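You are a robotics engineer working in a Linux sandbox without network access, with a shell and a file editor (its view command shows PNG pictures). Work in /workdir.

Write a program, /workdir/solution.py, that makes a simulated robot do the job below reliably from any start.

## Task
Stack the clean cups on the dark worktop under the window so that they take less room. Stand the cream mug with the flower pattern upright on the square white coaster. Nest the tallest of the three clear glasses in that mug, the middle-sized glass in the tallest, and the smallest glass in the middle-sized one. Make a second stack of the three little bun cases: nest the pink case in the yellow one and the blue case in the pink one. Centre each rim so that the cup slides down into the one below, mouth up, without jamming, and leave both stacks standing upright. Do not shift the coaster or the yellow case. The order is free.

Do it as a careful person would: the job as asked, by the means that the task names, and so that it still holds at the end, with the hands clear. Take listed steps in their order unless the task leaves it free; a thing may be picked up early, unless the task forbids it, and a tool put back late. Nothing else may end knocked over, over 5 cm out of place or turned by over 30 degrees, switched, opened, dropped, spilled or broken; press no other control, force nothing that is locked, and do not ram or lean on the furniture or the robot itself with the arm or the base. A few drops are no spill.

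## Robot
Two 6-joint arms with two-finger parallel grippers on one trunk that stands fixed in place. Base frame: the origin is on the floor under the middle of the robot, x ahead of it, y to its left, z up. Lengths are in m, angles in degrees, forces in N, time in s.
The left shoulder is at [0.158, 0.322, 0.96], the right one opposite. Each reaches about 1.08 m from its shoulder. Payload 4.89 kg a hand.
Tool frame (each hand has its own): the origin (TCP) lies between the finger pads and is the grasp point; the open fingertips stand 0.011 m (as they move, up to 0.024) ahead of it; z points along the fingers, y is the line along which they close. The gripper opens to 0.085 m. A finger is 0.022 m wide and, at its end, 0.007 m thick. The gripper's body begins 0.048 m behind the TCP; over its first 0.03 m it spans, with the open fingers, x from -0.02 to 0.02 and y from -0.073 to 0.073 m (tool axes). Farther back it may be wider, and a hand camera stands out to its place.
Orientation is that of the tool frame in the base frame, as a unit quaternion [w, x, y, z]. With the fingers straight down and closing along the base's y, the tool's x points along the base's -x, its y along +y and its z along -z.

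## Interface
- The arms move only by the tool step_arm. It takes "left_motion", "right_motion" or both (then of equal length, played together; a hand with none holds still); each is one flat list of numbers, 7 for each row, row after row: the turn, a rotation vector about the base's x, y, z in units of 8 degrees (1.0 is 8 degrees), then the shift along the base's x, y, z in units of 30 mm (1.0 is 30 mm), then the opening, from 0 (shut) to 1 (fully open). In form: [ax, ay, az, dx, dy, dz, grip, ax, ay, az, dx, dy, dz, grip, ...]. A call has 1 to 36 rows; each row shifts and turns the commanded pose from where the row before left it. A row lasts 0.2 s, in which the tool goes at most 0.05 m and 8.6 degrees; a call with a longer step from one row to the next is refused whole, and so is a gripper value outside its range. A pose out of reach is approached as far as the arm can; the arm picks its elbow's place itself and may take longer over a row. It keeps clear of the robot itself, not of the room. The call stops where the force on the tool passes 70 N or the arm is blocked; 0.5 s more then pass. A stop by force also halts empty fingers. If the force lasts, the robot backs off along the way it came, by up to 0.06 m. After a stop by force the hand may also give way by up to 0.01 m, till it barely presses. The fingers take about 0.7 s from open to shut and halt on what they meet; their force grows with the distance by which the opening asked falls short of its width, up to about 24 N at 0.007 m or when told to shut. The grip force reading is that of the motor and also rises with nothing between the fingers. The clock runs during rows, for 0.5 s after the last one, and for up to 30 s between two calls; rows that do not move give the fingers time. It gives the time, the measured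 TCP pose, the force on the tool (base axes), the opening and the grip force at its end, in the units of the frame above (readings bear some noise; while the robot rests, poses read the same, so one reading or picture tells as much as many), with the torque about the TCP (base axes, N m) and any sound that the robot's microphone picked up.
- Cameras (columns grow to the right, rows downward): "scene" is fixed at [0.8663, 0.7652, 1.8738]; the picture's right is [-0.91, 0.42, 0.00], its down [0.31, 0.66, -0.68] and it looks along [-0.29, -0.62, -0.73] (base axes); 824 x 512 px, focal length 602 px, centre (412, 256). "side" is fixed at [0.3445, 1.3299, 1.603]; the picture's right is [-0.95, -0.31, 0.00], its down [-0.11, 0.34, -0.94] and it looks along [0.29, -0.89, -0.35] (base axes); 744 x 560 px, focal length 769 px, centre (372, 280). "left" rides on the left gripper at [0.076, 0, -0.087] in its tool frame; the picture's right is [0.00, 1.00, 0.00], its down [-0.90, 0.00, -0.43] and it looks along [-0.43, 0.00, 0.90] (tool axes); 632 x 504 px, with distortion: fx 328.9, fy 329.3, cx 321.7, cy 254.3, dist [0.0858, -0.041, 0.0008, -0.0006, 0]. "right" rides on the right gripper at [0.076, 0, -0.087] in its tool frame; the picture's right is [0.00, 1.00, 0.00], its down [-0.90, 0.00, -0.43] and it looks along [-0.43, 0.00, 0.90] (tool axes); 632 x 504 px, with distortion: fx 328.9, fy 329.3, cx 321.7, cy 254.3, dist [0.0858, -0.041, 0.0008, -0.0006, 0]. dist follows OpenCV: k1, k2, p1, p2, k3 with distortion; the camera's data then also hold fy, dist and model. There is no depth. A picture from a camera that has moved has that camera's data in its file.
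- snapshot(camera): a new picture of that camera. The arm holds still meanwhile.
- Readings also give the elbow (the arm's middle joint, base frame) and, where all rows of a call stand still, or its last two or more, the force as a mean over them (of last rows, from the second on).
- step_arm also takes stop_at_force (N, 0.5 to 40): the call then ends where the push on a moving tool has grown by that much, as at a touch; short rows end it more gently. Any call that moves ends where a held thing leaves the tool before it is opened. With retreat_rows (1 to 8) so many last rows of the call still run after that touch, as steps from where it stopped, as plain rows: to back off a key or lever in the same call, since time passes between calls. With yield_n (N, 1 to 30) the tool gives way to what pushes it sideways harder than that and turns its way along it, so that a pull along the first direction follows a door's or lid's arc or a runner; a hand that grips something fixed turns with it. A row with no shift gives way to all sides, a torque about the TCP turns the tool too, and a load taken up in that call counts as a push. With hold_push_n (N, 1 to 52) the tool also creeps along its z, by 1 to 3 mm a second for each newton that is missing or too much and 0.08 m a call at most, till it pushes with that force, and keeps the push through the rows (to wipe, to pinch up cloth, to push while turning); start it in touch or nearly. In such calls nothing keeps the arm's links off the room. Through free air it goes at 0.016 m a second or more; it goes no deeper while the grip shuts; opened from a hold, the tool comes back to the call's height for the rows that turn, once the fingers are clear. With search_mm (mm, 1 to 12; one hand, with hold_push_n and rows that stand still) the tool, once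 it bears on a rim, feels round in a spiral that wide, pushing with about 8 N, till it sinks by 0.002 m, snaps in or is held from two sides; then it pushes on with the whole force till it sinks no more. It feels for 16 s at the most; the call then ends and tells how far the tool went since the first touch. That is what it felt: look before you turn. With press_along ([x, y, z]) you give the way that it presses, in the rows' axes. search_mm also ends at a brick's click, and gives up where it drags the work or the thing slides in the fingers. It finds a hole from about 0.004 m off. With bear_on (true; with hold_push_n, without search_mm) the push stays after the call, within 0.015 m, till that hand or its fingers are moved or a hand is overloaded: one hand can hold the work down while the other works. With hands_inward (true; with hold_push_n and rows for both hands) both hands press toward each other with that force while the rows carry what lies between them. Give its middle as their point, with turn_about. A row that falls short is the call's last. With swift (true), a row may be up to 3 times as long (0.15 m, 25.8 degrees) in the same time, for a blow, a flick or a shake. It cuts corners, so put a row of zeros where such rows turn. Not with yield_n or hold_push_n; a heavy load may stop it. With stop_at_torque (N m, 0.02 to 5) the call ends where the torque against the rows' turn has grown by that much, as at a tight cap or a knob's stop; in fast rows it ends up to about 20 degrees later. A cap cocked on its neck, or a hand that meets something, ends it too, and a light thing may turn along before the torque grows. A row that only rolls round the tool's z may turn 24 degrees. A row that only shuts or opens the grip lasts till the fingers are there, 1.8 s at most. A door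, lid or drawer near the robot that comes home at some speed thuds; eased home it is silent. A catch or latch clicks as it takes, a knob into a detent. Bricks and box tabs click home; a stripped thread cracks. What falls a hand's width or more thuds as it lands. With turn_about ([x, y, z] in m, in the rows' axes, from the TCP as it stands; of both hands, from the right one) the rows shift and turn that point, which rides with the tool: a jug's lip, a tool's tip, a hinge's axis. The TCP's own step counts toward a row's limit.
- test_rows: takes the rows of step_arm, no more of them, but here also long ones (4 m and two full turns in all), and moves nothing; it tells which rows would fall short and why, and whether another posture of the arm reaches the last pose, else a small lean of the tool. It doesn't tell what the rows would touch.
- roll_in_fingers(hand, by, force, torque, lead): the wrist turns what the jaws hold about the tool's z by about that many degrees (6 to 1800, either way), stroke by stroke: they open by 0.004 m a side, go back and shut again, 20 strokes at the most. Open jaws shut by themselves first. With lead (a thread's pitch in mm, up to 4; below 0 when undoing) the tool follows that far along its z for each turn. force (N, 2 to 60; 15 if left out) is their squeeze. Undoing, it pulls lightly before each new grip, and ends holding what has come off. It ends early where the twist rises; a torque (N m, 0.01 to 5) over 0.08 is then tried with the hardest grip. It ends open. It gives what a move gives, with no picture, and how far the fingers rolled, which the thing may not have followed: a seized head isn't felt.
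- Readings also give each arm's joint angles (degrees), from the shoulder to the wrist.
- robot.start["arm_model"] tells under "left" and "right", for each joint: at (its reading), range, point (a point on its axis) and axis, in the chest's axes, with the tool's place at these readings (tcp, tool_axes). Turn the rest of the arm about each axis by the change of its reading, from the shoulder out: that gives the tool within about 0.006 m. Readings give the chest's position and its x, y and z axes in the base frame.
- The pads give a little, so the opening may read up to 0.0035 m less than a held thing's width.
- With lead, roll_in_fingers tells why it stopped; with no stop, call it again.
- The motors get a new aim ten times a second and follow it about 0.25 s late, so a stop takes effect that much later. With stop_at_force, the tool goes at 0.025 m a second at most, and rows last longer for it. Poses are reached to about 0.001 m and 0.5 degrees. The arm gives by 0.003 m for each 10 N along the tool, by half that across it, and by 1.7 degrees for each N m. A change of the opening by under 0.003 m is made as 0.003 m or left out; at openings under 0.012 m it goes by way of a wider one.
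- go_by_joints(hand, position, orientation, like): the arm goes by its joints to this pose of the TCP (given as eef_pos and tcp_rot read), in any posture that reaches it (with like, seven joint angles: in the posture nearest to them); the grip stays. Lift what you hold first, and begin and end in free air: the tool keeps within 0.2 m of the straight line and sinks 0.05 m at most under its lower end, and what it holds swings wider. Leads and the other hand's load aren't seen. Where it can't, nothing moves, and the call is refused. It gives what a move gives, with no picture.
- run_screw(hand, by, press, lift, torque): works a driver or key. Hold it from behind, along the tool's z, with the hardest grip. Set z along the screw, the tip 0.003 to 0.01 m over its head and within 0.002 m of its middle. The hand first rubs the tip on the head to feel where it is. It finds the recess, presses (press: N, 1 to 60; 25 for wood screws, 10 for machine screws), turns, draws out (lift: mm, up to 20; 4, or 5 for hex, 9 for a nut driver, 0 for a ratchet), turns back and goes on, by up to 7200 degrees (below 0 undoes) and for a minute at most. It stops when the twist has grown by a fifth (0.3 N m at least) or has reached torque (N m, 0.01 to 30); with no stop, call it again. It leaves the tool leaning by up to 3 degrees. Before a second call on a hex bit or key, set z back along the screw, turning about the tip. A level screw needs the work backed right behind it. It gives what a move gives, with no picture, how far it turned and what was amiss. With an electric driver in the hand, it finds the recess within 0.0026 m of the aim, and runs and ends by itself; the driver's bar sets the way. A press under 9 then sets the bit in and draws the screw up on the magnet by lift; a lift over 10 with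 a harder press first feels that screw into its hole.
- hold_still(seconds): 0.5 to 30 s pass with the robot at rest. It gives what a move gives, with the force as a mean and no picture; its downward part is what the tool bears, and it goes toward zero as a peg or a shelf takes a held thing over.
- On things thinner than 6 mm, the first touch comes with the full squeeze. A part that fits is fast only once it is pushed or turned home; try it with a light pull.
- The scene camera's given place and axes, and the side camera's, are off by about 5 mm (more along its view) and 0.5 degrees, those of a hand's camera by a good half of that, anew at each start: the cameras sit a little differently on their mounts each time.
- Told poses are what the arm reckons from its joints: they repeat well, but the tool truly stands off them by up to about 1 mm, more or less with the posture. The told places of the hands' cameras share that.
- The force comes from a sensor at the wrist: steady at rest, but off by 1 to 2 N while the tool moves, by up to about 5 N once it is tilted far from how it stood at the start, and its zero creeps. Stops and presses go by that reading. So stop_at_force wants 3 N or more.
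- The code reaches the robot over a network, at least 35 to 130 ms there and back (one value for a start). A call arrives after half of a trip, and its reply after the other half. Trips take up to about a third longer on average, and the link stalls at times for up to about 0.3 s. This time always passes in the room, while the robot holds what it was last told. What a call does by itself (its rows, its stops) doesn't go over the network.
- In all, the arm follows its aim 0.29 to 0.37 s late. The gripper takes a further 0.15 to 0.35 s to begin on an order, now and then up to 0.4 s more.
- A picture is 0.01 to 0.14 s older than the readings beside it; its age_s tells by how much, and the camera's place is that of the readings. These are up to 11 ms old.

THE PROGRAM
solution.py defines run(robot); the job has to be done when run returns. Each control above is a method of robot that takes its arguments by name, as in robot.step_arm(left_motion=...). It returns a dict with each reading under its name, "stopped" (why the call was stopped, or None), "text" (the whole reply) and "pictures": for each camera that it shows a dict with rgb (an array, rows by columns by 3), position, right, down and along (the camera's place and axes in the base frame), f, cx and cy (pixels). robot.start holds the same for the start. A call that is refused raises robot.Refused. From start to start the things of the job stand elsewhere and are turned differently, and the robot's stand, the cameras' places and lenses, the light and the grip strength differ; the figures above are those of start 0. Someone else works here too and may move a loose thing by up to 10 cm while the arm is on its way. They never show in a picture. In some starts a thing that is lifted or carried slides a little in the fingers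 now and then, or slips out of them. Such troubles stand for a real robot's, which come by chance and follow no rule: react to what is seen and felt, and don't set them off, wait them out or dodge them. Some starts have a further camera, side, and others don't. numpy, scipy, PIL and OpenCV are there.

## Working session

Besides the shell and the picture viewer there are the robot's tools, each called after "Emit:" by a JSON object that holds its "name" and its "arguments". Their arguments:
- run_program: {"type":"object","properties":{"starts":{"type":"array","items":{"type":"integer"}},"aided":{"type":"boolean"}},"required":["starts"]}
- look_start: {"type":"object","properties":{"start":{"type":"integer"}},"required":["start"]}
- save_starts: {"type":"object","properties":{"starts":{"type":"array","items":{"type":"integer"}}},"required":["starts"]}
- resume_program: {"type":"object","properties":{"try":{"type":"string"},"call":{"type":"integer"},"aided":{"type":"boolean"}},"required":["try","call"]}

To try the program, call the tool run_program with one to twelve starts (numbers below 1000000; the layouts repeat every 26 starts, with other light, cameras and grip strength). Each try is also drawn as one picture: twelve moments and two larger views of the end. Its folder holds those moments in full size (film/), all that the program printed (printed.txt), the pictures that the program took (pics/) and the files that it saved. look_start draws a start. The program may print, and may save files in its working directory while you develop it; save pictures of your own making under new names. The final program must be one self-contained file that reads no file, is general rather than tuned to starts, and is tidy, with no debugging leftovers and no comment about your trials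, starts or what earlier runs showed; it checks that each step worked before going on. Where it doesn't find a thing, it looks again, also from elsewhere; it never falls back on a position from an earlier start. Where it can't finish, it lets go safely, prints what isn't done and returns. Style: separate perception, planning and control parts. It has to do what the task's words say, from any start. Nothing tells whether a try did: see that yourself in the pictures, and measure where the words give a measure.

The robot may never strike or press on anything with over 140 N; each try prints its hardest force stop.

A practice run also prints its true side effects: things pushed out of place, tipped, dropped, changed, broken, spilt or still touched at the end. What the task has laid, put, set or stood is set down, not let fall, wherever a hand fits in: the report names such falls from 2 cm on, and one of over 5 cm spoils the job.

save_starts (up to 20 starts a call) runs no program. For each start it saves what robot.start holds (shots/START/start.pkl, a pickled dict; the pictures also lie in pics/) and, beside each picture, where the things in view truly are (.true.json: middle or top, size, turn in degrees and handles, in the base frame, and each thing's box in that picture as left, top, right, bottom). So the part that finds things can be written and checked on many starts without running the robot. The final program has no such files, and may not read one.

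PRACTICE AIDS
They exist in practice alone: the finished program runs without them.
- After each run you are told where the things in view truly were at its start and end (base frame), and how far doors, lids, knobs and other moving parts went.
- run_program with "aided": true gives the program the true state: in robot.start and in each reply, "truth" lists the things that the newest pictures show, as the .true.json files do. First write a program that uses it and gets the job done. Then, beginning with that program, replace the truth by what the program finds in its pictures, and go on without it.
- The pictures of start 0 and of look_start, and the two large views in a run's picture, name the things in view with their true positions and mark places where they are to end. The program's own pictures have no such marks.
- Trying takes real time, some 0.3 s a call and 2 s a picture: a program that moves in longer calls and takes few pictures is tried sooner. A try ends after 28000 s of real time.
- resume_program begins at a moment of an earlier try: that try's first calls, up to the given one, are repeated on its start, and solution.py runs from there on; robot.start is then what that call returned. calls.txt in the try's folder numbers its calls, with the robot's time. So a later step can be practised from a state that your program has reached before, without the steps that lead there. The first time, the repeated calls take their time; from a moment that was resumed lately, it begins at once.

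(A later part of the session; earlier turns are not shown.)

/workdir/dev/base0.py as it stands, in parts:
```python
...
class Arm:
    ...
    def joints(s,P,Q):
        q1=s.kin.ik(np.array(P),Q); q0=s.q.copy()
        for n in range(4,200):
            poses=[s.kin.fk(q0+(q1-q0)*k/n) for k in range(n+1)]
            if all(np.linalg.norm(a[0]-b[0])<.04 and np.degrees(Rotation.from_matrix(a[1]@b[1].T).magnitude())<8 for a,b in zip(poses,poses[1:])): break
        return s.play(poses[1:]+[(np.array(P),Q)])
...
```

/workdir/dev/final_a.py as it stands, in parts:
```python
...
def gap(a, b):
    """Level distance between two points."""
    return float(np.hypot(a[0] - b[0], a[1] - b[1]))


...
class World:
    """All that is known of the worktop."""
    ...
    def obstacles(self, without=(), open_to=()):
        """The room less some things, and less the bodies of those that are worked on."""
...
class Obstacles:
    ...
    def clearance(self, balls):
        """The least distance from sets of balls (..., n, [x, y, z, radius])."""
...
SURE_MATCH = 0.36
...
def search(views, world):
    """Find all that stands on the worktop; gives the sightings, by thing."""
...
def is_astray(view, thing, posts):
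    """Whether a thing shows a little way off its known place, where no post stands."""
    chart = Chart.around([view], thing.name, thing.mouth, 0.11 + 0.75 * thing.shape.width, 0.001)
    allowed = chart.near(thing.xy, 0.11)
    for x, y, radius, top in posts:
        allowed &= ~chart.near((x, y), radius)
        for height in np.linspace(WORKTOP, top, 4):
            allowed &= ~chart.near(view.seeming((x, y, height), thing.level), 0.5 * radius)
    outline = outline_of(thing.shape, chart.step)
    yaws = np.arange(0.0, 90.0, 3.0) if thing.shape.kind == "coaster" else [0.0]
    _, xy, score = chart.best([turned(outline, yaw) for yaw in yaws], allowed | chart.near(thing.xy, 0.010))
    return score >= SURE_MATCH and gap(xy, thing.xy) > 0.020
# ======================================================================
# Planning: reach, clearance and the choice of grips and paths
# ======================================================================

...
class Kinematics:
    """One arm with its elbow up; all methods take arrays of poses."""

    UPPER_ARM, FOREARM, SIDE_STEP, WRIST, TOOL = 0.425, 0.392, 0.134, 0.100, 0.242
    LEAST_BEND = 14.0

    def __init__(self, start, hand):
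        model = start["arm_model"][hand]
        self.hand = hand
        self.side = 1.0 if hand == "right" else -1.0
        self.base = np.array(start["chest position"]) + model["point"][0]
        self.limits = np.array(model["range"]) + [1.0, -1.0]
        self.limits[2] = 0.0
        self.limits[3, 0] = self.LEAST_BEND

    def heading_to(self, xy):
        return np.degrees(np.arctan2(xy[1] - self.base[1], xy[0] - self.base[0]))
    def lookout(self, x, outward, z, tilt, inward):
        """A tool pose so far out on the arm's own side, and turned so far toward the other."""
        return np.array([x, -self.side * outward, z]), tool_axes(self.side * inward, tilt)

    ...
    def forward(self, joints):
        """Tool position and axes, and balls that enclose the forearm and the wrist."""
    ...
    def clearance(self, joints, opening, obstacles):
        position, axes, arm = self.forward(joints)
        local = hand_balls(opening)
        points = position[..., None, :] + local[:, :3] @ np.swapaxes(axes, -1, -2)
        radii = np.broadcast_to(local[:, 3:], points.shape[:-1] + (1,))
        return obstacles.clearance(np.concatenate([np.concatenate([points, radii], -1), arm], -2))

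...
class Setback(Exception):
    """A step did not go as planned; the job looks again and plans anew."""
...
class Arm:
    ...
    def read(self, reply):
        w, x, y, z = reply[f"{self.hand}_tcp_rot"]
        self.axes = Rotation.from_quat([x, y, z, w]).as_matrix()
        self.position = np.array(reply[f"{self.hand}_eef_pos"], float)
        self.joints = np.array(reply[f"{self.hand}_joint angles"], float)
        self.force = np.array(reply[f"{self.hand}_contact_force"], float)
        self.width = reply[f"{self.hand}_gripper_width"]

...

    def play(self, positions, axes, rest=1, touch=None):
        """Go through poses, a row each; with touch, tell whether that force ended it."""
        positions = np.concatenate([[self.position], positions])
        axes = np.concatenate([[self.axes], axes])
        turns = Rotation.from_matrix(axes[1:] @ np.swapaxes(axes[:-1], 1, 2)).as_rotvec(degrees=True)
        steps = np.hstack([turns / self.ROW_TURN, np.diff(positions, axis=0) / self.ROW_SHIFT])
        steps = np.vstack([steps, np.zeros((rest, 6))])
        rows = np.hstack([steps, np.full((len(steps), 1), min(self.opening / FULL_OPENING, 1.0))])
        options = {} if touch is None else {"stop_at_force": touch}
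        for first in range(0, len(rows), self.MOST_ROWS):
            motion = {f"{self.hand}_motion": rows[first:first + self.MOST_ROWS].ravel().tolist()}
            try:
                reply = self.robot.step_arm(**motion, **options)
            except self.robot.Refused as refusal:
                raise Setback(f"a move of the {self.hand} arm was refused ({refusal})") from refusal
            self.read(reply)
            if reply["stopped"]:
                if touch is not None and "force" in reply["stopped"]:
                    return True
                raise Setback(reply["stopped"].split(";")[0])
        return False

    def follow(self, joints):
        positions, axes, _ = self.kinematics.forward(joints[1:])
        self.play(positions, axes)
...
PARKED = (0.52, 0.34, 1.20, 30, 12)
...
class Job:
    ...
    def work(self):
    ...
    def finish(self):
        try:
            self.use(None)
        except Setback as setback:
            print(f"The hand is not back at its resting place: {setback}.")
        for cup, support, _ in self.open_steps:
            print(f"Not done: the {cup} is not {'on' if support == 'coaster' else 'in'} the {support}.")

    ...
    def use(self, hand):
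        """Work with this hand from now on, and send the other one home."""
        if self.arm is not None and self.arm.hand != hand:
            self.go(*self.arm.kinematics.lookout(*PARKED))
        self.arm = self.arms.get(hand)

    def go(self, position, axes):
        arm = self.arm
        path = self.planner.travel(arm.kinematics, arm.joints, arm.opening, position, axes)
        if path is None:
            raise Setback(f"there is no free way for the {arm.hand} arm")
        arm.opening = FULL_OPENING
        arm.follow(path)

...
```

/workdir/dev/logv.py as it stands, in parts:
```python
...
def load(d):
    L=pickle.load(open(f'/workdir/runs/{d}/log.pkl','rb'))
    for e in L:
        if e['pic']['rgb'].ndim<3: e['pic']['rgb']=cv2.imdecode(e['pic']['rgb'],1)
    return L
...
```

View /workdir/runs/021_start64/pics/146_scene.png

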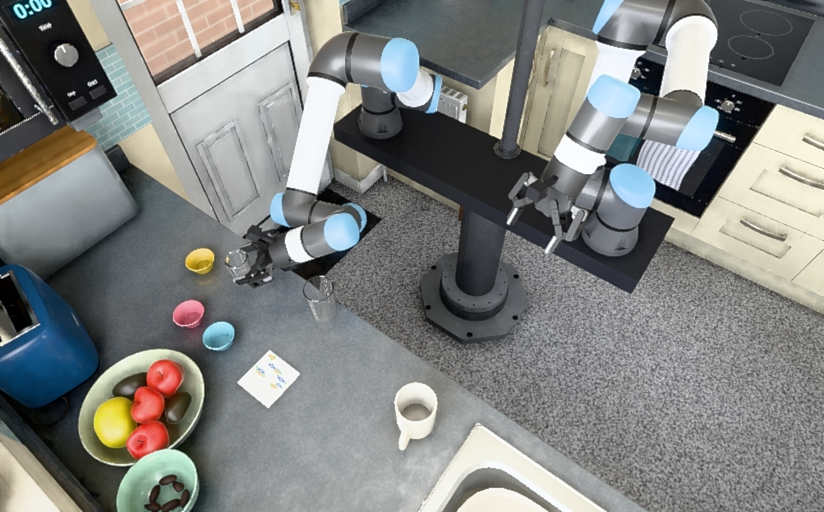

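View /workdir/runs/021_start64/film.png

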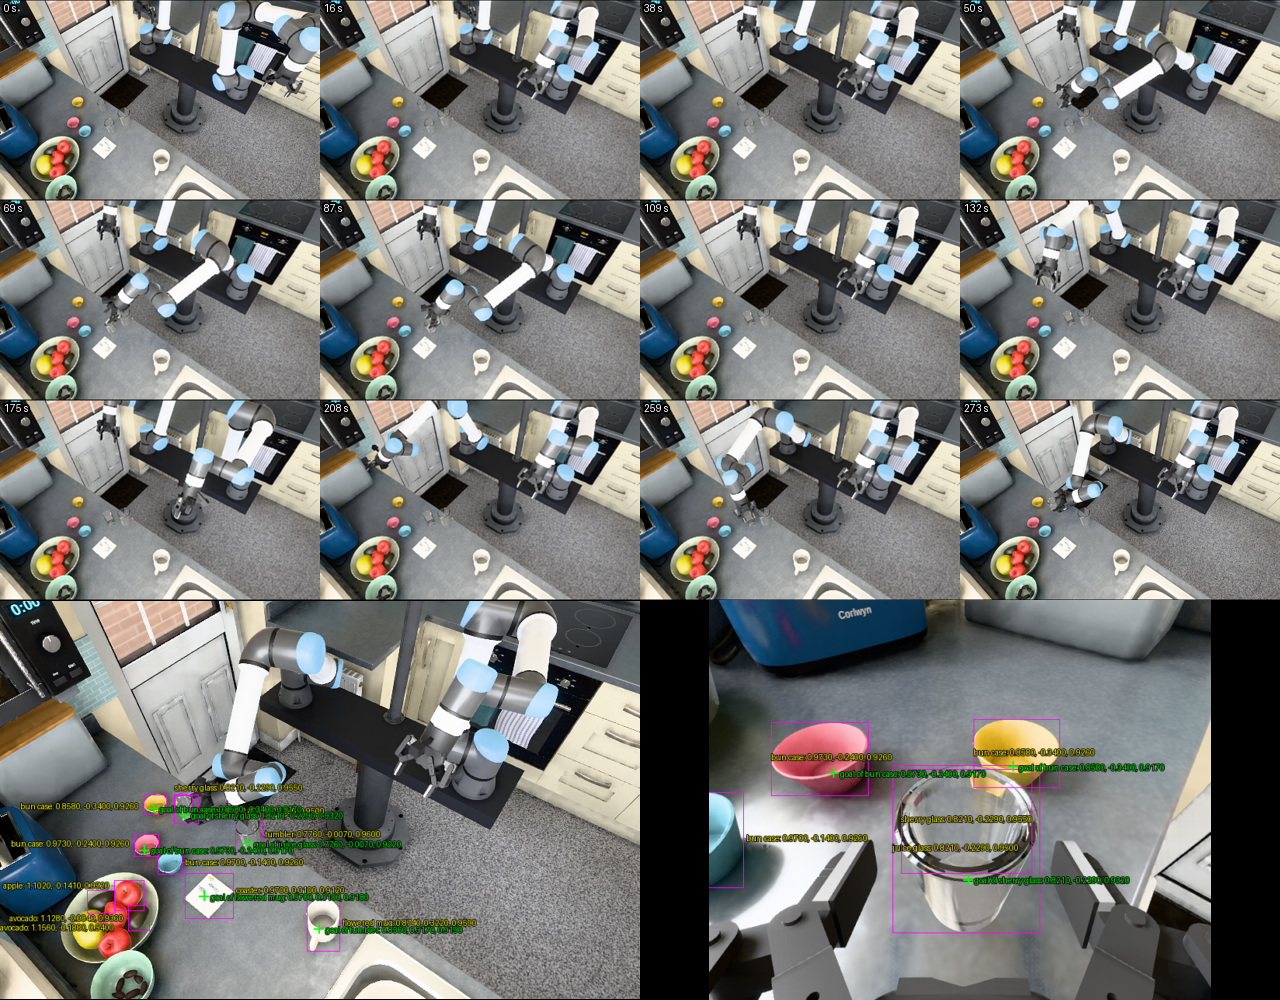

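```bash
cd /workdir; grep -n "SIDE_[A-Z]* *[=,]" dev/sol_020.py | head; grep -n "def side_track" -A28 dev/sol_020.py; sed -n 100,120p runs/021_start64/calls.txt
```

```text
672:SIDE_GRIP = 0.035        # how far from its rim a fallen glass is taken
673:SIDE_APPROACH = 0.070    # how far along the fingers the hand comes in to it
674:SIDE_PLAY = 0.016        # how much wider than its rim the fingers stand then
675:SIDE_LIFT = 0.018        # the room under it while it is turned
733:    UPPER_ARM, FOREARM, SIDE_STEP, WRIST, TOOL = 0.425, 0.392, 0.134, 0.100, 0.242
999:            joints, clearance = arm.assess(positions, axes, shape.width + SIDE_PLAY, obstacles)
1111:def side_track(glass, spots, swing, upright):
1112-    """Step by step, where the gripped point of a fallen glass is for each spot, and the glass's turn.
1113-
1114-    It rests for two steps, turns in the air, swinging so far round the vertical, and rests for two.
1115-    """
1116-    middle, axis = glass.shape.lying(glass.fallen)
1117-    start = middle + (glass.shape.height / 2 - SIDE_GRIP) * axis
1118-    level = WORKTOP + glass.shape.height - SIDE_GRIP if upright else start[2]
1119-    shares = np.pad(np.linspace(0, 1, 9), 2, "edge")[:, None]
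1120-    track = start + shares[:, None] * (np.insert(spots, 2, level, 1) - start)
1121-    track[2:-2, :, 2] = level + SIDE_LIFT
1122-    raising = Rotation.from_rotvec(upright * shares * np.arccos(axis[2]) * unit(np.cross(axis, UP)))
1123-    return track, (Rotation.from_rotvec(shares * np.radians(swing) * UP) * raising).as_matrix()
1124-
1125-
1126-def joint_path(arm, route):
1127-    """Joint angles along a route, so close together that each step fits in a row."""
1128-    path = [route[0]]
1129-    for start, end in zip(route, route[1:]):
1130-        position, axes, _ = arm.forward(np.linspace(start, end, 13))
1131-        shift = np.linalg.norm(np.diff(position, axis=0), axis=1).max()
1132-        turn = np.degrees(Rotation.from_matrix(axes[1:] @ np.swapaxes(axes[:-1], 1, 2)).magnitude()).max()
1133-        steps = int(np.ceil(12 * max(shift / 0.030, turn / 7.5) - 0.05))
1134-        path += list(np.linspace(start, end, steps + 1)[1:])
1135-    return np.array(path if len(path) > 1 else [route[0], route[-1]])
1136-
1137-
1138-# ======================================================================
1139-# Control: moving one arm
100 208.0 s step_arm
101 210.1 s step_arm
102 210.2 s snapshot
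103 227.8 s step_arm
104 229.7 s step_arm
105 235.4 s step_arm
106 235.5 s snapshot
107 245.4 s step_arm
108 252.8 s step_arm
109 256.7 s step_arm
110 258.6 s step_arm
111 265.5 s step_arm
112 267.9 s step_arm
113 269.8 s step_arm
114 270.9 s step_arm
115 272.5 s step_arm
116 272.6 s snapshot
117 272.7 s snapshot
```

```bash
cd /workdir; cat > dev/t16.py <<'EOF'
import pickle,glob,sys
exec(open('/workdir/dev/final_a.py').read())
np.set_printoptions(precision=3,suppress=True,linewidth=200)
f=sorted(glob.glob('/workdir/shots/*/start.pkl')); print(len(f), [x.split('/')[-2] for x in f][:40])
L=pickle.load(open('/workdir/runs/020_start64/log.pkl','rb'))
print('bowl',L[13]['bowl'])
st=pickle.load(open(f[0],'rb'))
K=Kinematics(st,'right'); print('base',K.base,'limits',K.limits.T)
q=np.array([20.7, 47.7, 0.0, 78.9, 158.9, 150.6, -126.9])
p,ax,b=K.forward(q); print(p); print(b)
w=World(); w.bowl=L[13]['bowl']; ob=w.obstacles()
print('arm ball clearance',[round(float(ob.clearance(x[None])),3) for x in b])
print('all',K.clearance(q,.083,ob))
for i in range(13,18): print(i,L[i]['call'],L[i]['hand'],L[i]['joints'],L[i]['pos'],L[i]['force'])
EOF
python dev/t16.py
```

```text
26 ['0', '1', '10', '11', '12', '13', '14', '15', '16', '17', '18', '19', '2', '20', '21', '22', '23', '24', '25', '3', '4', '5', '6', '7', '8', '9']
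bowl [ 1.155 -0.121]
base [ 0.06 -0.42  0.96] limits [[-169.  -94.    0.   14.  -65. -169. -174.]
 [ 169.  111.    0.  163.  272.  169.  174.]]
[ 0.814 -0.217  0.965]
[[ 0.654 -0.212  1.012  0.048]
 [ 0.638 -0.17   1.012  0.048]
 [ 0.62  -0.123  1.012  0.048]
 [ 0.613 -0.211  1.04   0.048]
 [ 0.575 -0.226  1.071  0.048]
 [ 0.501 -0.253  1.129  0.048]
 [ 0.585 -0.078  1.002  0.048]
 [ 0.633 -0.06   1.034  0.048]
 [ 0.669 -0.028  1.074  0.048]
 [ 0.691 -0.057  1.058  0.048]]
arm ball clearance [0.077, 0.087, 0.099, 0.124, 0.172, 0.265, 0.119, 0.107, 0.125, 0.103]
all 0.03362909
13 41 left [ 22.   43.3   0.   64.1 151.3  79.1 168.9] [ 0.829 -0.085  1.05 ] [0.8 1.4 0. ]
14 55 right [ 11.7  60.6   0.   33.4 105.8 154.5  28.9] [ 0.94  -0.324  1.058] [ 0.6 -2.8 -0.3]
15 57 right [ 11.7  59.7   0.   31.  103.8 154.2  27.8] [ 0.939 -0.324  1.09 ] [ 1.  -2.9 -0.2]
16 59 right [ 11.7  59.7   0.   31.  103.8 154.3  27.8] [ 0.939 -0.324  1.09 ] [ 0.9 -3.  -0.3]
17 62 left [ -1.2   0.2   0.   92.6 118.3  85.3 169.5] [0.65  0.279 1.192] [-0.1  1.5  0.4]
```

```bash
cd /workdir; cat > solution.py <<'EOF'
def run(robot):
    s = robot.start
    print(s.get("stopped"))
    print(s["right_eef_pos"], s["right_tcp_rot"], s["right_joint angles"], s["right_contact_force"], s["right_gripper_width"])
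    print([l[:200] for l in s["text"].split("\n") if not l.startswith(("left_", "right_", "chest"))][:6])
EOF
```

```text
(no output)
```

Emit:
{"name": "resume_program", "arguments": {"try": "020_start64", "call": 114}}

```text
start 64: the program ran to its end; ended at 271 s after 0 calls; force stops 0; side effects: none; picture: runs/022_start64/film.png
truly, at the start (base frame, m): flowered mug middle [0.874, 0.322, 0.959], turned 14.0 degrees; coaster middle [0.97, 0.01, 0.912], turned -180.0 degrees; tumbler middle [0.776, -0.007, 0.96], turned -74.0 degrees; sill mug top [0.856, 0.317, 0.916], turned 14.0 degrees; juice glass middle [0.865, -0.038, 0.95], turned 101.0 degrees; tumbler top [0.776, -0.007, 0.919], turned -74.0 degrees; sherry glass middle [0.79, -0.184, 0.945], turned -149.0 degrees; juice glass top [0.865, -0.038, 0.919], turned 101.0 degrees; bun case middle [0.973, -0.24, 0.926], turned -154.0 degrees; bun case top [0.858, -0.34, 0.914], turned 89.0 degrees; bun case middle [0.97, -0.14, 0.926], turned -180.0 degrees; bun case top [0.973, -0.24, 0.914], turned -154.0 degrees
truly, at the end (base frame, m): flowered mug middle [0.874, 0.322, 0.959], turned 14.0 degrees; coaster middle [0.97, 0.01, 0.912], turned -180.0 degrees; tumbler middle [0.776, -0.007, 0.96], turned -74.0 degrees; sill mug top [0.856, 0.317, 0.916], turned 14.0 degrees; juice glass middle [0.821, -0.229, 0.95], turned 165.0 degrees; tumbler top [0.776, -0.007, 0.919], turned -74.0 degrees; sherry glass middle [0.821, -0.229, 0.955], turned -66.0 degrees; bun case middle [0.973, -0.24, 0.926], turned -154.0 degrees; bun case top [0.858, -0.34, 0.914], turned 89.0 degrees; bun case middle [0.97, -0.14, 0.926], turned -180.0 degrees; bun case top [0.973, -0.24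, 0.914], turned -154.0 degrees; bun case middle [0.858, -0.34, 0.926], turned 89.0 degrees; washing machine program dial middle [0.701, -0.058, 0.778], turned to -0.0 degrees (shut 0.0, open 315.0); apple middle [1.102, -0.141, 0.952], turned -141.0 degrees; avocado middle [1.128, -0.084, 0.936], turned -151.0 degrees; avocado middle [1.156, -0.188, 0.94], turned 165.0 degrees
truly, parts that move: washing machine soap drawer slides from 0 (shut) to 200 (open) mm: 0 at the start, 0 to 0 on the way, 0 at the end; washing machine program dial turns from 0 (shut) to 315 (open) degrees: -0 at the start, -0 to -0 on the way, -0 at the end; microwave start button slides from 0 (shut) to 2 (open) mm: -0 at the start, -0 to -0 on the way, -0 at the end; microwave stop button slides from 0 (shut) to 2 (open) mm: -0 at the start, -0 to -0 on the way, -0 at the end; microwave time dial turns from 0 (shut) to 330 (open) degrees: 0 at the start, 0 to 0 on the way, 0 at the end; washing machine power button slides from 0 (shut) to 2 (open) mm: -0 at the start, -0 to -0 on the way, -0 at the end; washing machine start button slides from 0 (shut) to 2 (open) mm: -0 at the start, -0 to -0 on the way, -0 at the end
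None
[0.8094, -0.2166, 0.9647] [0.231, 0.759, -0.36, 0.491] [20.7, 47.2, 0.0, 80.9, 163.3, 149.7, -129.1] [0.8, -2.5, -0.7] 0.072
['time: 270.9', "right hand out of reach, approached as far as the arm can: row 2 (row 2: the arm would meet the robot's body; short by 0.016 m and 0.0 degrees)", "right joints allow a turn about the tool's z of: [160.0, -40.0]"]
```

Emit:
{"name": "resume_program", "arguments": {"try": "020_start64", "call": 115}}

```text
start 64: the program ran to its end; ended at 273 s after 0 calls; force stops 0; side effects: tumbler tipped; juice glass tipped; sherry glass tipped; pressed on worktop left with the arm or base; picture: runs/023_start64/film.png
truly, at the start (base frame, m): flowered mug middle [0.874, 0.322, 0.959], turned 14.0 degrees; coaster middle [0.97, 0.01, 0.912], turned -180.0 degrees; tumbler middle [0.776, -0.007, 0.96], turned -74.0 degrees; sill mug top [0.856, 0.317, 0.916], turned 14.0 degrees; juice glass middle [0.865, -0.038, 0.95], turned 101.0 degrees; tumbler top [0.776, -0.007, 0.919], turned -74.0 degrees; sherry glass middle [0.79, -0.184, 0.945], turned -149.0 degrees; juice glass top [0.865, -0.038, 0.919], turned 101.0 degrees; bun case middle [0.973, -0.24, 0.926], turned -154.0 degrees; bun case top [0.858, -0.34, 0.914], turned 89.0 degrees; bun case middle [0.97, -0.14, 0.926], turned -180.0 degrees; bun case top [0.973, -0.24, 0.914], turned -154.0 degrees
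truly, at the end (base frame, m): flowered mug middle [0.874, 0.322, 0.959], turned 14.0 degrees; coaster middle [0.97, 0.01, 0.912], turned -180.0 degrees; tumbler middle [0.776, -0.007, 0.96], turned -74.0 degrees; sill mug top [0.856, 0.317, 0.916], turned 14.0 degrees; juice glass middle [0.821, -0.229, 0.95], turned 165.0 degrees; tumbler top [0.776, -0.007, 0.919], turned -74.0 degrees; sherry glass middle [0.821, -0.229, 0.955], turned -66.0 degrees; bun case middle [0.973, -0.24, 0.926], turned -154.0 degrees; bun case top [0.858, -0.34, 0.914], turned 89.0 degrees; bun case middle [0.97, -0.14, 0.926], turned -180.0 degrees; bun case top [0.973, -0.24, 0.914], turned -154.0 degrees; bun case middle [0.858, -0.34, 0.926], turned 89.0 degrees; washing machine power button middle [0.709, -0.213, 0.762], slid to -0.0 (shut 0.0, open 0.002); washing machine program dial middle [0.701, -0.058, 0.778], turned to -0.0 degrees (shut 0.0, open 315.0); apple middle [1.102, -0.141, 0.952], turned -141.0 degrees; avocado middle [1.128, -0.084, 0.936], turned -151.0 degrees
truly, parts that move: washing machine power button slides from 0 (shut) to 2 (open) mm: -0 at the start, -0 to -0 on the way, -0 at the end; washing machine program dial turns from 0 (shut) to 315 (open) degrees: -0 at the start, -0 to -0 on the way, -0 at the end
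None
[0.8145, -0.2167, 0.9656] [0.243, 0.757, -0.366, 0.483] [20.7, 47.7, 0.0, 78.9, 158.9, 150.6, -126.9] [40.3, -4.1, 6.4] 0.0828
['time: 272.5', "right hand out of reach, approached as far as the arm can: row 1 (row 1: the arm would meet the robot's body; short by 0.02 m and 0.0 degrees)", "right joints allow a turn about the tool's z of: [10.0, -40.0]"]
```

Emit:
{"name": "resume_program", "arguments": {"try": "020_start64", "call": 116}}

```text
start 64: the program ran to its end; ended at 273 s after 0 calls; force stops 1, the hardest at 255 N; side effects: tumbler tipped; juice glass broken; sherry glass broken; pressed on worktop left with the arm or base; picture: runs/024_start64/film.png
truly, at the start (base frame, m): flowered mug middle [0.874, 0.322, 0.959], turned 14.0 degrees; coaster middle [0.97, 0.01, 0.912], turned -180.0 degrees; tumbler middle [0.776, -0.007, 0.96], turned -74.0 degrees; sill mug top [0.856, 0.317, 0.916], turned 14.0 degrees; juice glass middle [0.865, -0.038, 0.95], turned 101.0 degrees; tumbler top [0.776, -0.007, 0.919], turned -74.0 degrees; sherry glass middle [0.79, -0.184, 0.945], turned -149.0 degrees; juice glass top [0.865, -0.038, 0.919], turned 101.0 degrees; bun case middle [0.973, -0.24, 0.926], turned -154.0 degrees; bun case top [0.858, -0.34, 0.914], turned 89.0 degrees; bun case middle [0.97, -0.14, 0.926], turned -180.0 degrees; bun case top [0.973, -0.24, 0.914], turned -154.0 degrees
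truly, at the end (base frame, m): flowered mug middle [0.874, 0.322, 0.959], turned 14.0 degrees; coaster middle [0.97, 0.01, 0.912], turned -180.0 degrees; tumbler middle [0.776, -0.007, 0.96], turned -74.0 degrees; sill mug top [0.856, 0.317, 0.916], turned 14.0 degrees; juice glass middle [0.829, -0.21, 0.944], turned -143.0 degrees; tumbler top [0.776, -0.007, 0.919], turned -74.0 degrees; sherry glass middle [0.833, -0.207, 0.946], turned -41.0 degrees; juice glass top [0.804, -0.224, 0.932], turned -143.0 degrees; bun case middle [0.973, -0.24, 0.926], turned -154.0 degrees; bun case top [0.858, -0.34, 0.914], turned 89.0 degrees; bun case middle [0.97, -0.14, 0.926], turned -180.0 degrees; bun case top [0.973, -0.24, 0.914], turned -154.0 degrees; bun case middle [0.858, -0.34, 0.926], turned 89.0 degrees; washing machine power button middle [0.709, -0.213, 0.762], slid to -0.0 (shut 0.0, open 0.002); apple middle [1.102, -0.141, 0.952], turned -141.0 degrees; washing machine program dial middle [0.701, -0.058, 0.778], turned to -0.0 degrees (shut 0.0, open 315.0)
truly, parts that move: washing machine power button slides from 0 (shut) to 2 (open) mm: -0 at the start, -0 to -0 on the way, -0 at the end; washing machine program dial turns from 0 (shut) to 315 (open) degrees: -0 at the start, -0 to -0 on the way, -0 at the end
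stopped in row 2 (right hand): the force on the tool passed its limit at 255 N (the readings are from after the stop); the commanded pose is now the measured one
[0.8499, -0.2327, 0.9958] [0.22, 0.728, -0.439, 0.478] [18.7, 48.2, 0.0, 70.2, 146.7, 149.6, -115.6] [15.3, -10.1, -0.9] 0.0825
['time: 273.4', "right joints allow a turn about the tool's z of: [150.0, -50.0]", 'stops so far: 1, the hardest at 255 N', 'stopped in row 2 (right hand): the force on the tool passed its limit at 255 N (the readings are from after the stop); the commanded pose is now the measured one']
```

```bash
cd /workdir; cp dev/final_a.py solution.py
```

```text
(no output)
```

```bash
cd /workdir; cmp solution.py dev/final_a.py && echo "solution = final_a"; cat > dev/t17.py <<'EOF'
import pickle,glob,numpy as np
np.set_printoptions(precision=1,suppress=True,linewidth=200)
Q=[]
for f in sorted(glob.glob('/workdir/runs/01[3-9]_*/log.pkl')):
    try: L=pickle.load(open(f,'rb'))
    except Exception as e: continue
    Q+=[np.r_[e['joints'],e['width']*1000,e['hand']=='right'] for e in L]
Q=np.array(Q); print(len(Q)); np.save('/workdir/dev/Q.npy',Q)
for j,n in enumerate('pan lean x bend pitch splay roll'.split()): print(n,np.percentile(Q[:,j],[0,.5,5,50,95,99.5,100]))
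print('splay rows x roll cols')
se=np.r_[0,20,30,40,60,100,120,130,140,145,150,155,160,170]; re=np.arange(-180,181,20)
print('    ',re[:-1])
H=np.histogram2d(Q[:,5],Q[:,6],[se,re])[0].astype(int)
for s,h in zip(se,H): print(f'{s:4d}',' '.join(f'{x:4d}' for x in h))
EOF
python dev/t17.py; grep -l "out of reach" runs/*/printed.txt | head -20; grep -n "test_rows" -r dev/*.py | head
```

```text
solution = final_a
1322
pan [-21.3 -14.7  -9.8   4.5  23.6  30.4  31. ]
lean [-0.2  0.   0.1 26.5 50.8 61.  71.4]
x [0. 0. 0. 0. 0. 0. 0.]
bend [ 14.1  27.6  53.1  82.3 110.2 122.1 126.1]
pitch [110.6 110.9 118.3 152.9 174.9 178.8 180.6]
splay [ 45.9  46.2  76.6  79.5  98.  108.9 109.9]
roll [-171.2 -171.1 -170.2  168.4  172.   172.3  172.4]
splay rows x roll cols
     [-180 -160 -140 -120 -100  -80  -60  -40  -20    0   20   40   60   80  100  120  140  160]
   0    0    0    0    0    0    0    0    0    0    0    0    0    0    0    0    0    0    0
  20    0    0    0    0    0    0    0    0    0    0    0    0    0    0    0    0    0    0
  30    0    0    0    0    0    0    0    0    0    0    0    0    0    0    0    0    0    0
  40    0    0    0    0    0    0    0    0    0    0    0    0    0    0   10    1    0    0
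  60  177    0    0    0    0    0    0    0    0    0    0    0    0    0    0    0   24 1089
 100   16    5    0    0    0    0    0    0    0    0    0    0    0    0    0    0    0    0
 120    0    0    0    0    0    0    0    0    0    0    0    0    0    0    0    0    0    0
 130    0    0    0    0    0    0    0    0    0    0    0    0    0    0    0    0    0    0
 140    0    0    0    0    0    0    0    0    0    0    0    0    0    0    0    0    0    0
 145    0    0    0    0    0    0    0    0    0    0    0    0    0    0    0    0    0    0
 150    0    0    0    0    0    0    0    0    0    0    0    0    0    0    0    0    0    0
 155    0    0    0    0    0    0    0    0    0    0    0    0    0    0    0    0    0    0
 160    0    0    0    0    0    0    0    0    0    0    0    0    0    0    0    0    0    0
runs/022_start64/printed.txt
runs/023_start64/printed.txt
```

```bash
cd /workdir; cp dev/final_a.py solution.py; cat >> solution.py <<'EOF'


def run(robot):
    import re
    job = Job(robot)
    for hand in ("right", "left"):
        job.use(hand)
        arm = job.arm
        job.go(*arm.kinematics.lookout(*PARKED))
        first = True
        for pitch in (120, 155, 185, 210):
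            out = f"{hand} pitch {pitch}:"
            for roll in (172, 150, 120, 90):
                for way in (1, -1):
                    q0 = np.array([0, 20, 0, 75, pitch, 90, roll], float)
                    splays = 90 + way * np.arange(4, 80, 3.0)
                    route = list(np.linspace(arm.joints, q0, 9)) + [np.r_[q0[:5], s, roll] for s in splays]
                    p, ax, _ = arm.kinematics.forward(np.array(route))
                    turns = Rotation.from_matrix(ax[1:] @ np.swapaxes(ax[:-1], 1, 2)).as_rotvec(degrees=True)
                    rows = np.hstack([turns / 8, np.diff(p, axis=0) / .03, np.ones((len(turns), 1))])
                    try:
                        text = robot.test_rows(**{f"{hand}_motion": rows.ravel().tolist()})["text"]
                    except robot.Refused as e:
                        text = "refused " + str(e)
                    m = re.search(r"rows? (\d+)", text)
                    if m and first:
                        print(text[:400]); first = False
                    bad = m and "short" in text
                    out += f" r{roll}{'+' if way > 0 else '-'}=" + (f"{route[int(m.group(1))][5]:.0f}{'B' if 'body' in text else ''}" if bad else "ok")
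            print(out)
    job.use(None)
EOF
```

```text
(no output)
```

Emit:
{"name": "run_program", "arguments": {"starts": [0], "aided": true}}

```text
start 0: the program ran to its end; ended at 18 s after 68 calls; force stops 0; side effects: none; picture: runs/025_start0/film.png
truly, at the start (base frame, m): flowered mug middle [0.825, 0.261, 0.959], turned 147.0 degrees; coaster middle [0.889, 0.029, 0.912], turned 11.0 degrees; tumbler middle [0.768, 0.068, 0.96], turned -144.0 degrees; sill mug top [0.841, 0.251, 0.916], turned 147.0 degrees; juice glass middle [0.809, -0.103, 0.95], turned -117.0 degrees; tumbler top [0.768, 0.068, 0.919], turned -144.0 degrees; sherry glass middle [0.793, -0.225, 0.945], turned 53.0 degrees; juice glass top [0.809, -0.103, 0.919], turned -117.0 degrees; bun case middle [0.926, -0.324, 0.926], turned -143.0 degrees; bun case top [0.79, -0.37, 0.914], turned 60.0 degrees; bun case middle [0.916, -0.164, 0.926], turned -143.0 degrees; bun case top [0.926, -0.324, 0.914], turned -143.0 degrees; microwave start button middle [0.774, -0.482, 1.341], slid to -0.0 (shut 0.0, open 0.002)
truly, at the end (base frame, m): flowered mug middle [0.825, 0.261, 0.959], turned 147.0 degrees; coaster middle [0.889, 0.029, 0.912], turned 11.0 degrees; tumbler middle [0.768, 0.068, 0.96], turned -144.0 degrees; sill mug top [0.841, 0.251, 0.916], turned 147.0 degrees; juice glass middle [0.809, -0.103, 0.95], turned -117.0 degrees; tumbler top [0.768, 0.068, 0.919], turned -144.0 degrees; sherry glass middle [0.793, -0.225, 0.945], turned 53.0 degrees; juice glass top [0.809, -0.103, 0.919], turned -117.0 degrees; bun case middle [0.926, -0.324, 0.926], turned -143.0 degrees; bun case top [0.79, -0.37, 0.914], turned 60.0 degrees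; bun case middle [0.916, -0.164, 0.926], turned -143.0 degrees; bun case top [0.926, -0.324, 0.914], turned -143.0 degrees; microwave start button middle [0.774, -0.482, 1.341], slid to -0.0 (shut 0.0, open 0.002); microwave stop button middle [0.818, -0.482, 1.341], slid to -0.0 (shut 0.0, open 0.002); microwave time dial middle [0.796, -0.473, 1.437], turned to 0.0 degrees (shut 0.0, open 330.0); bun case middle [0.79, -0.37, 0.926], turned 60.0 degrees
truly, parts that move: microwave start button slides from 0 (shut) to 2 (open) mm: -0 at the start, -0 to -0 on the way, -0 at the end; microwave stop button slides from 0 (shut) to 2 (open) mm: -0 at the start, -0 to -0 on the way, -0 at the end; microwave time dial turns from 0 (shut) to 330 (open) degrees: 0 at the start, 0 to 0 on the way, 0 at the end
right hand would fall short: row 33, 34 (row 33: the arm would meet the robot's body; short by 0.003 m and 1.0 degrees; no clear posture reaches the last pose from here; it does with the tool turned by [12.0, 2.0, -8.0] degrees about the base axes)
right pitch 120: r172+=ok r172-=ok r150+=ok r150-=ok r120+=166B r120-=ok r90+=154B r90-=ok
right pitch 155: r172+=ok r172-=ok r150+=ok r150-=ok r120+=166B r120-=ok r90+=154B r90-=ok
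right pitch 185: r172+=ok r172-=ok r150+=ok r150-=ok r120+=169B r120-=ok r90+=154B r90-=ok
right pitch 210: r172+=ok r172-=ok r150+=ok r150-=ok r120+=ok r120-=ok r90+=157B r90-=ok
left hand would fall short: row 33, 34 (row 33: the arm would meet the robot's body; short by 0.005 m and 1.0 degrees; no clear posture reaches the last pose from here; it does with the tool turned by [-9.0, -1.0, -12.0] degrees about the base axes)
left pitch 120: r172+=ok r172-=ok r150+=ok r150-=ok r120+=166B r120-=ok r90+=154B r90-=ok
left pitch 155: r172+=ok r172-=ok r150+=ok r150-=ok r120+=166B r120-=ok r90+=154B r90-=ok
left pitch 185: r172+=ok r172-=ok r150+=ok r150-=ok r120+=169B r120-=ok r90+=154B r90-=ok
left pitch 210: r172+=ok r172-=ok r150+=ok r150-=ok r120+=ok r120-=ok r90+=157B r90-=ok
```

```bash
cd /workdir; cp dev/final_a.py solution.py
```

```text
(no output)
```

```bash
cd /workdir; cp dev/final_a.py dev/final_b.py; python - <<'EOF'
p='/workdir/dev/final_b.py'; s=open(p).read()
def rep(a,b):
    global s
    assert s.count(a)==1,(a,s.count(a)); s=s.replace(a,b)
rep('''    return score >= SURE_MATCH and gap(xy, thing.xy) > 0.020
# ====''','''    return score >= SURE_MATCH and gap(xy, thing.xy) > 0.020


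# ====''')
rep('''    LEAST_BEND = 14.0
''','''    LEAST_BEND = 14.0   # keeps the elbow from locking straight
    MOST_SPLAY = 135.0  # keeps the hand from folding back onto the wrist
''')
rep('''        self.limits[3, 0] = self.LEAST_BEND
''','''        self.limits[3, 0] = self.LEAST_BEND
        self.limits[5, 1] = self.MOST_SPLAY
''')
rep('''    def play(self, positions, axes, rest=1, touch=None):''','''    def is_at(self, position, axes):
        turn = np.degrees(Rotation.from_matrix(axes @ self.axes.T).magnitude())
        return np.linalg.norm(position - self.position) < 0.012 and turn < 5.0

    def play(self, positions, axes, rest=1, touch=None):''')
rep('''                raise Setback(reply["stopped"].split(";")[0])
''','''                raise Setback(reply["stopped"].split(";")[0])
            last = min(first + self.MOST_ROWS, len(positions) - 1)
            if not self.is_at(positions[last], axes[last]):
                raise Setback(f"the {self.hand} arm fell short of its aim")
''')
open(p,'w').write(s)
EOF
diff dev/final_a.py dev/final_b.py
cat > dev/devhook2.py <<'EOF'


DEV=[]
_is_at=Arm.is_at
def is_at(s,p,a):
    DEV.append((1e3*np.linalg.norm(p-s.position),np.degrees(Rotation.from_matrix(a@s.axes.T).magnitude()),s.joints[5]))
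    return _is_at(s,p,a)
Arm.is_at=is_at
_read=Arm.read
def read(s,r):
    for l in r['text'].split('\n'):
        if 'out of reach' in l: print('  !!',l[:200])
    _read(s,r)
Arm.read=read
def run(robot):
    job=Job(robot); job.work(); job.finish()
    d=np.array(DEV); print(len(d),'moves; mm',np.sort(d[:,0])[-4:].round(1),'deg',np.sort(d[:,1])[-4:].round(1),'splay',d[:,2].min(),d[:,2].max())
EOF
cat dev/final_b.py dev/devhook2.py > solution.py; python -c "import ast;ast.parse(open('solution.py').read())"; grep -n "^# ====" -B2 dev/final_b.py | head -60
```

```text
574a575,576
> 
> 
647c649,650
<     LEAST_BEND = 14.0
---
>     LEAST_BEND = 14.0   # keeps the elbow from locking straight
>     MOST_SPLAY = 135.0  # keeps the hand from folding back onto the wrist
656a660
>         self.limits[5, 1] = self.MOST_SPLAY
1021a1026,1029
>     def is_at(self, position, axes):
>         turn = np.degrees(Rotation.from_matrix(axes @ self.axes.T).magnitude())
>         return np.linalg.norm(position - self.position) < 0.012 and turn < 5.0
> 
1041a1050,1052
>             last = min(first + self.MOST_ROWS, len(positions) - 1)
>             if not self.is_at(positions[last], axes[last]):
>                 raise Setback(f"the {self.hand} arm fell short of its aim")
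37-
38-
39:# ======================================================================
40-# Model: the things and the room
41:# ======================================================================
--
219-
220-
221:# ======================================================================
222-# Perception: outlines in pictures that are redrawn as seen from above
223:# ======================================================================
--
575-
576-
577:# ======================================================================
578-# Planning: reach, clearance and the choice of grips and paths
579:# ======================================================================
--
989-
990-
991:# ======================================================================
992-# Control: moving one arm
993:# ======================================================================
--
1093-
1094-
1095:# ======================================================================
1096-# The job
1097:# ======================================================================
```

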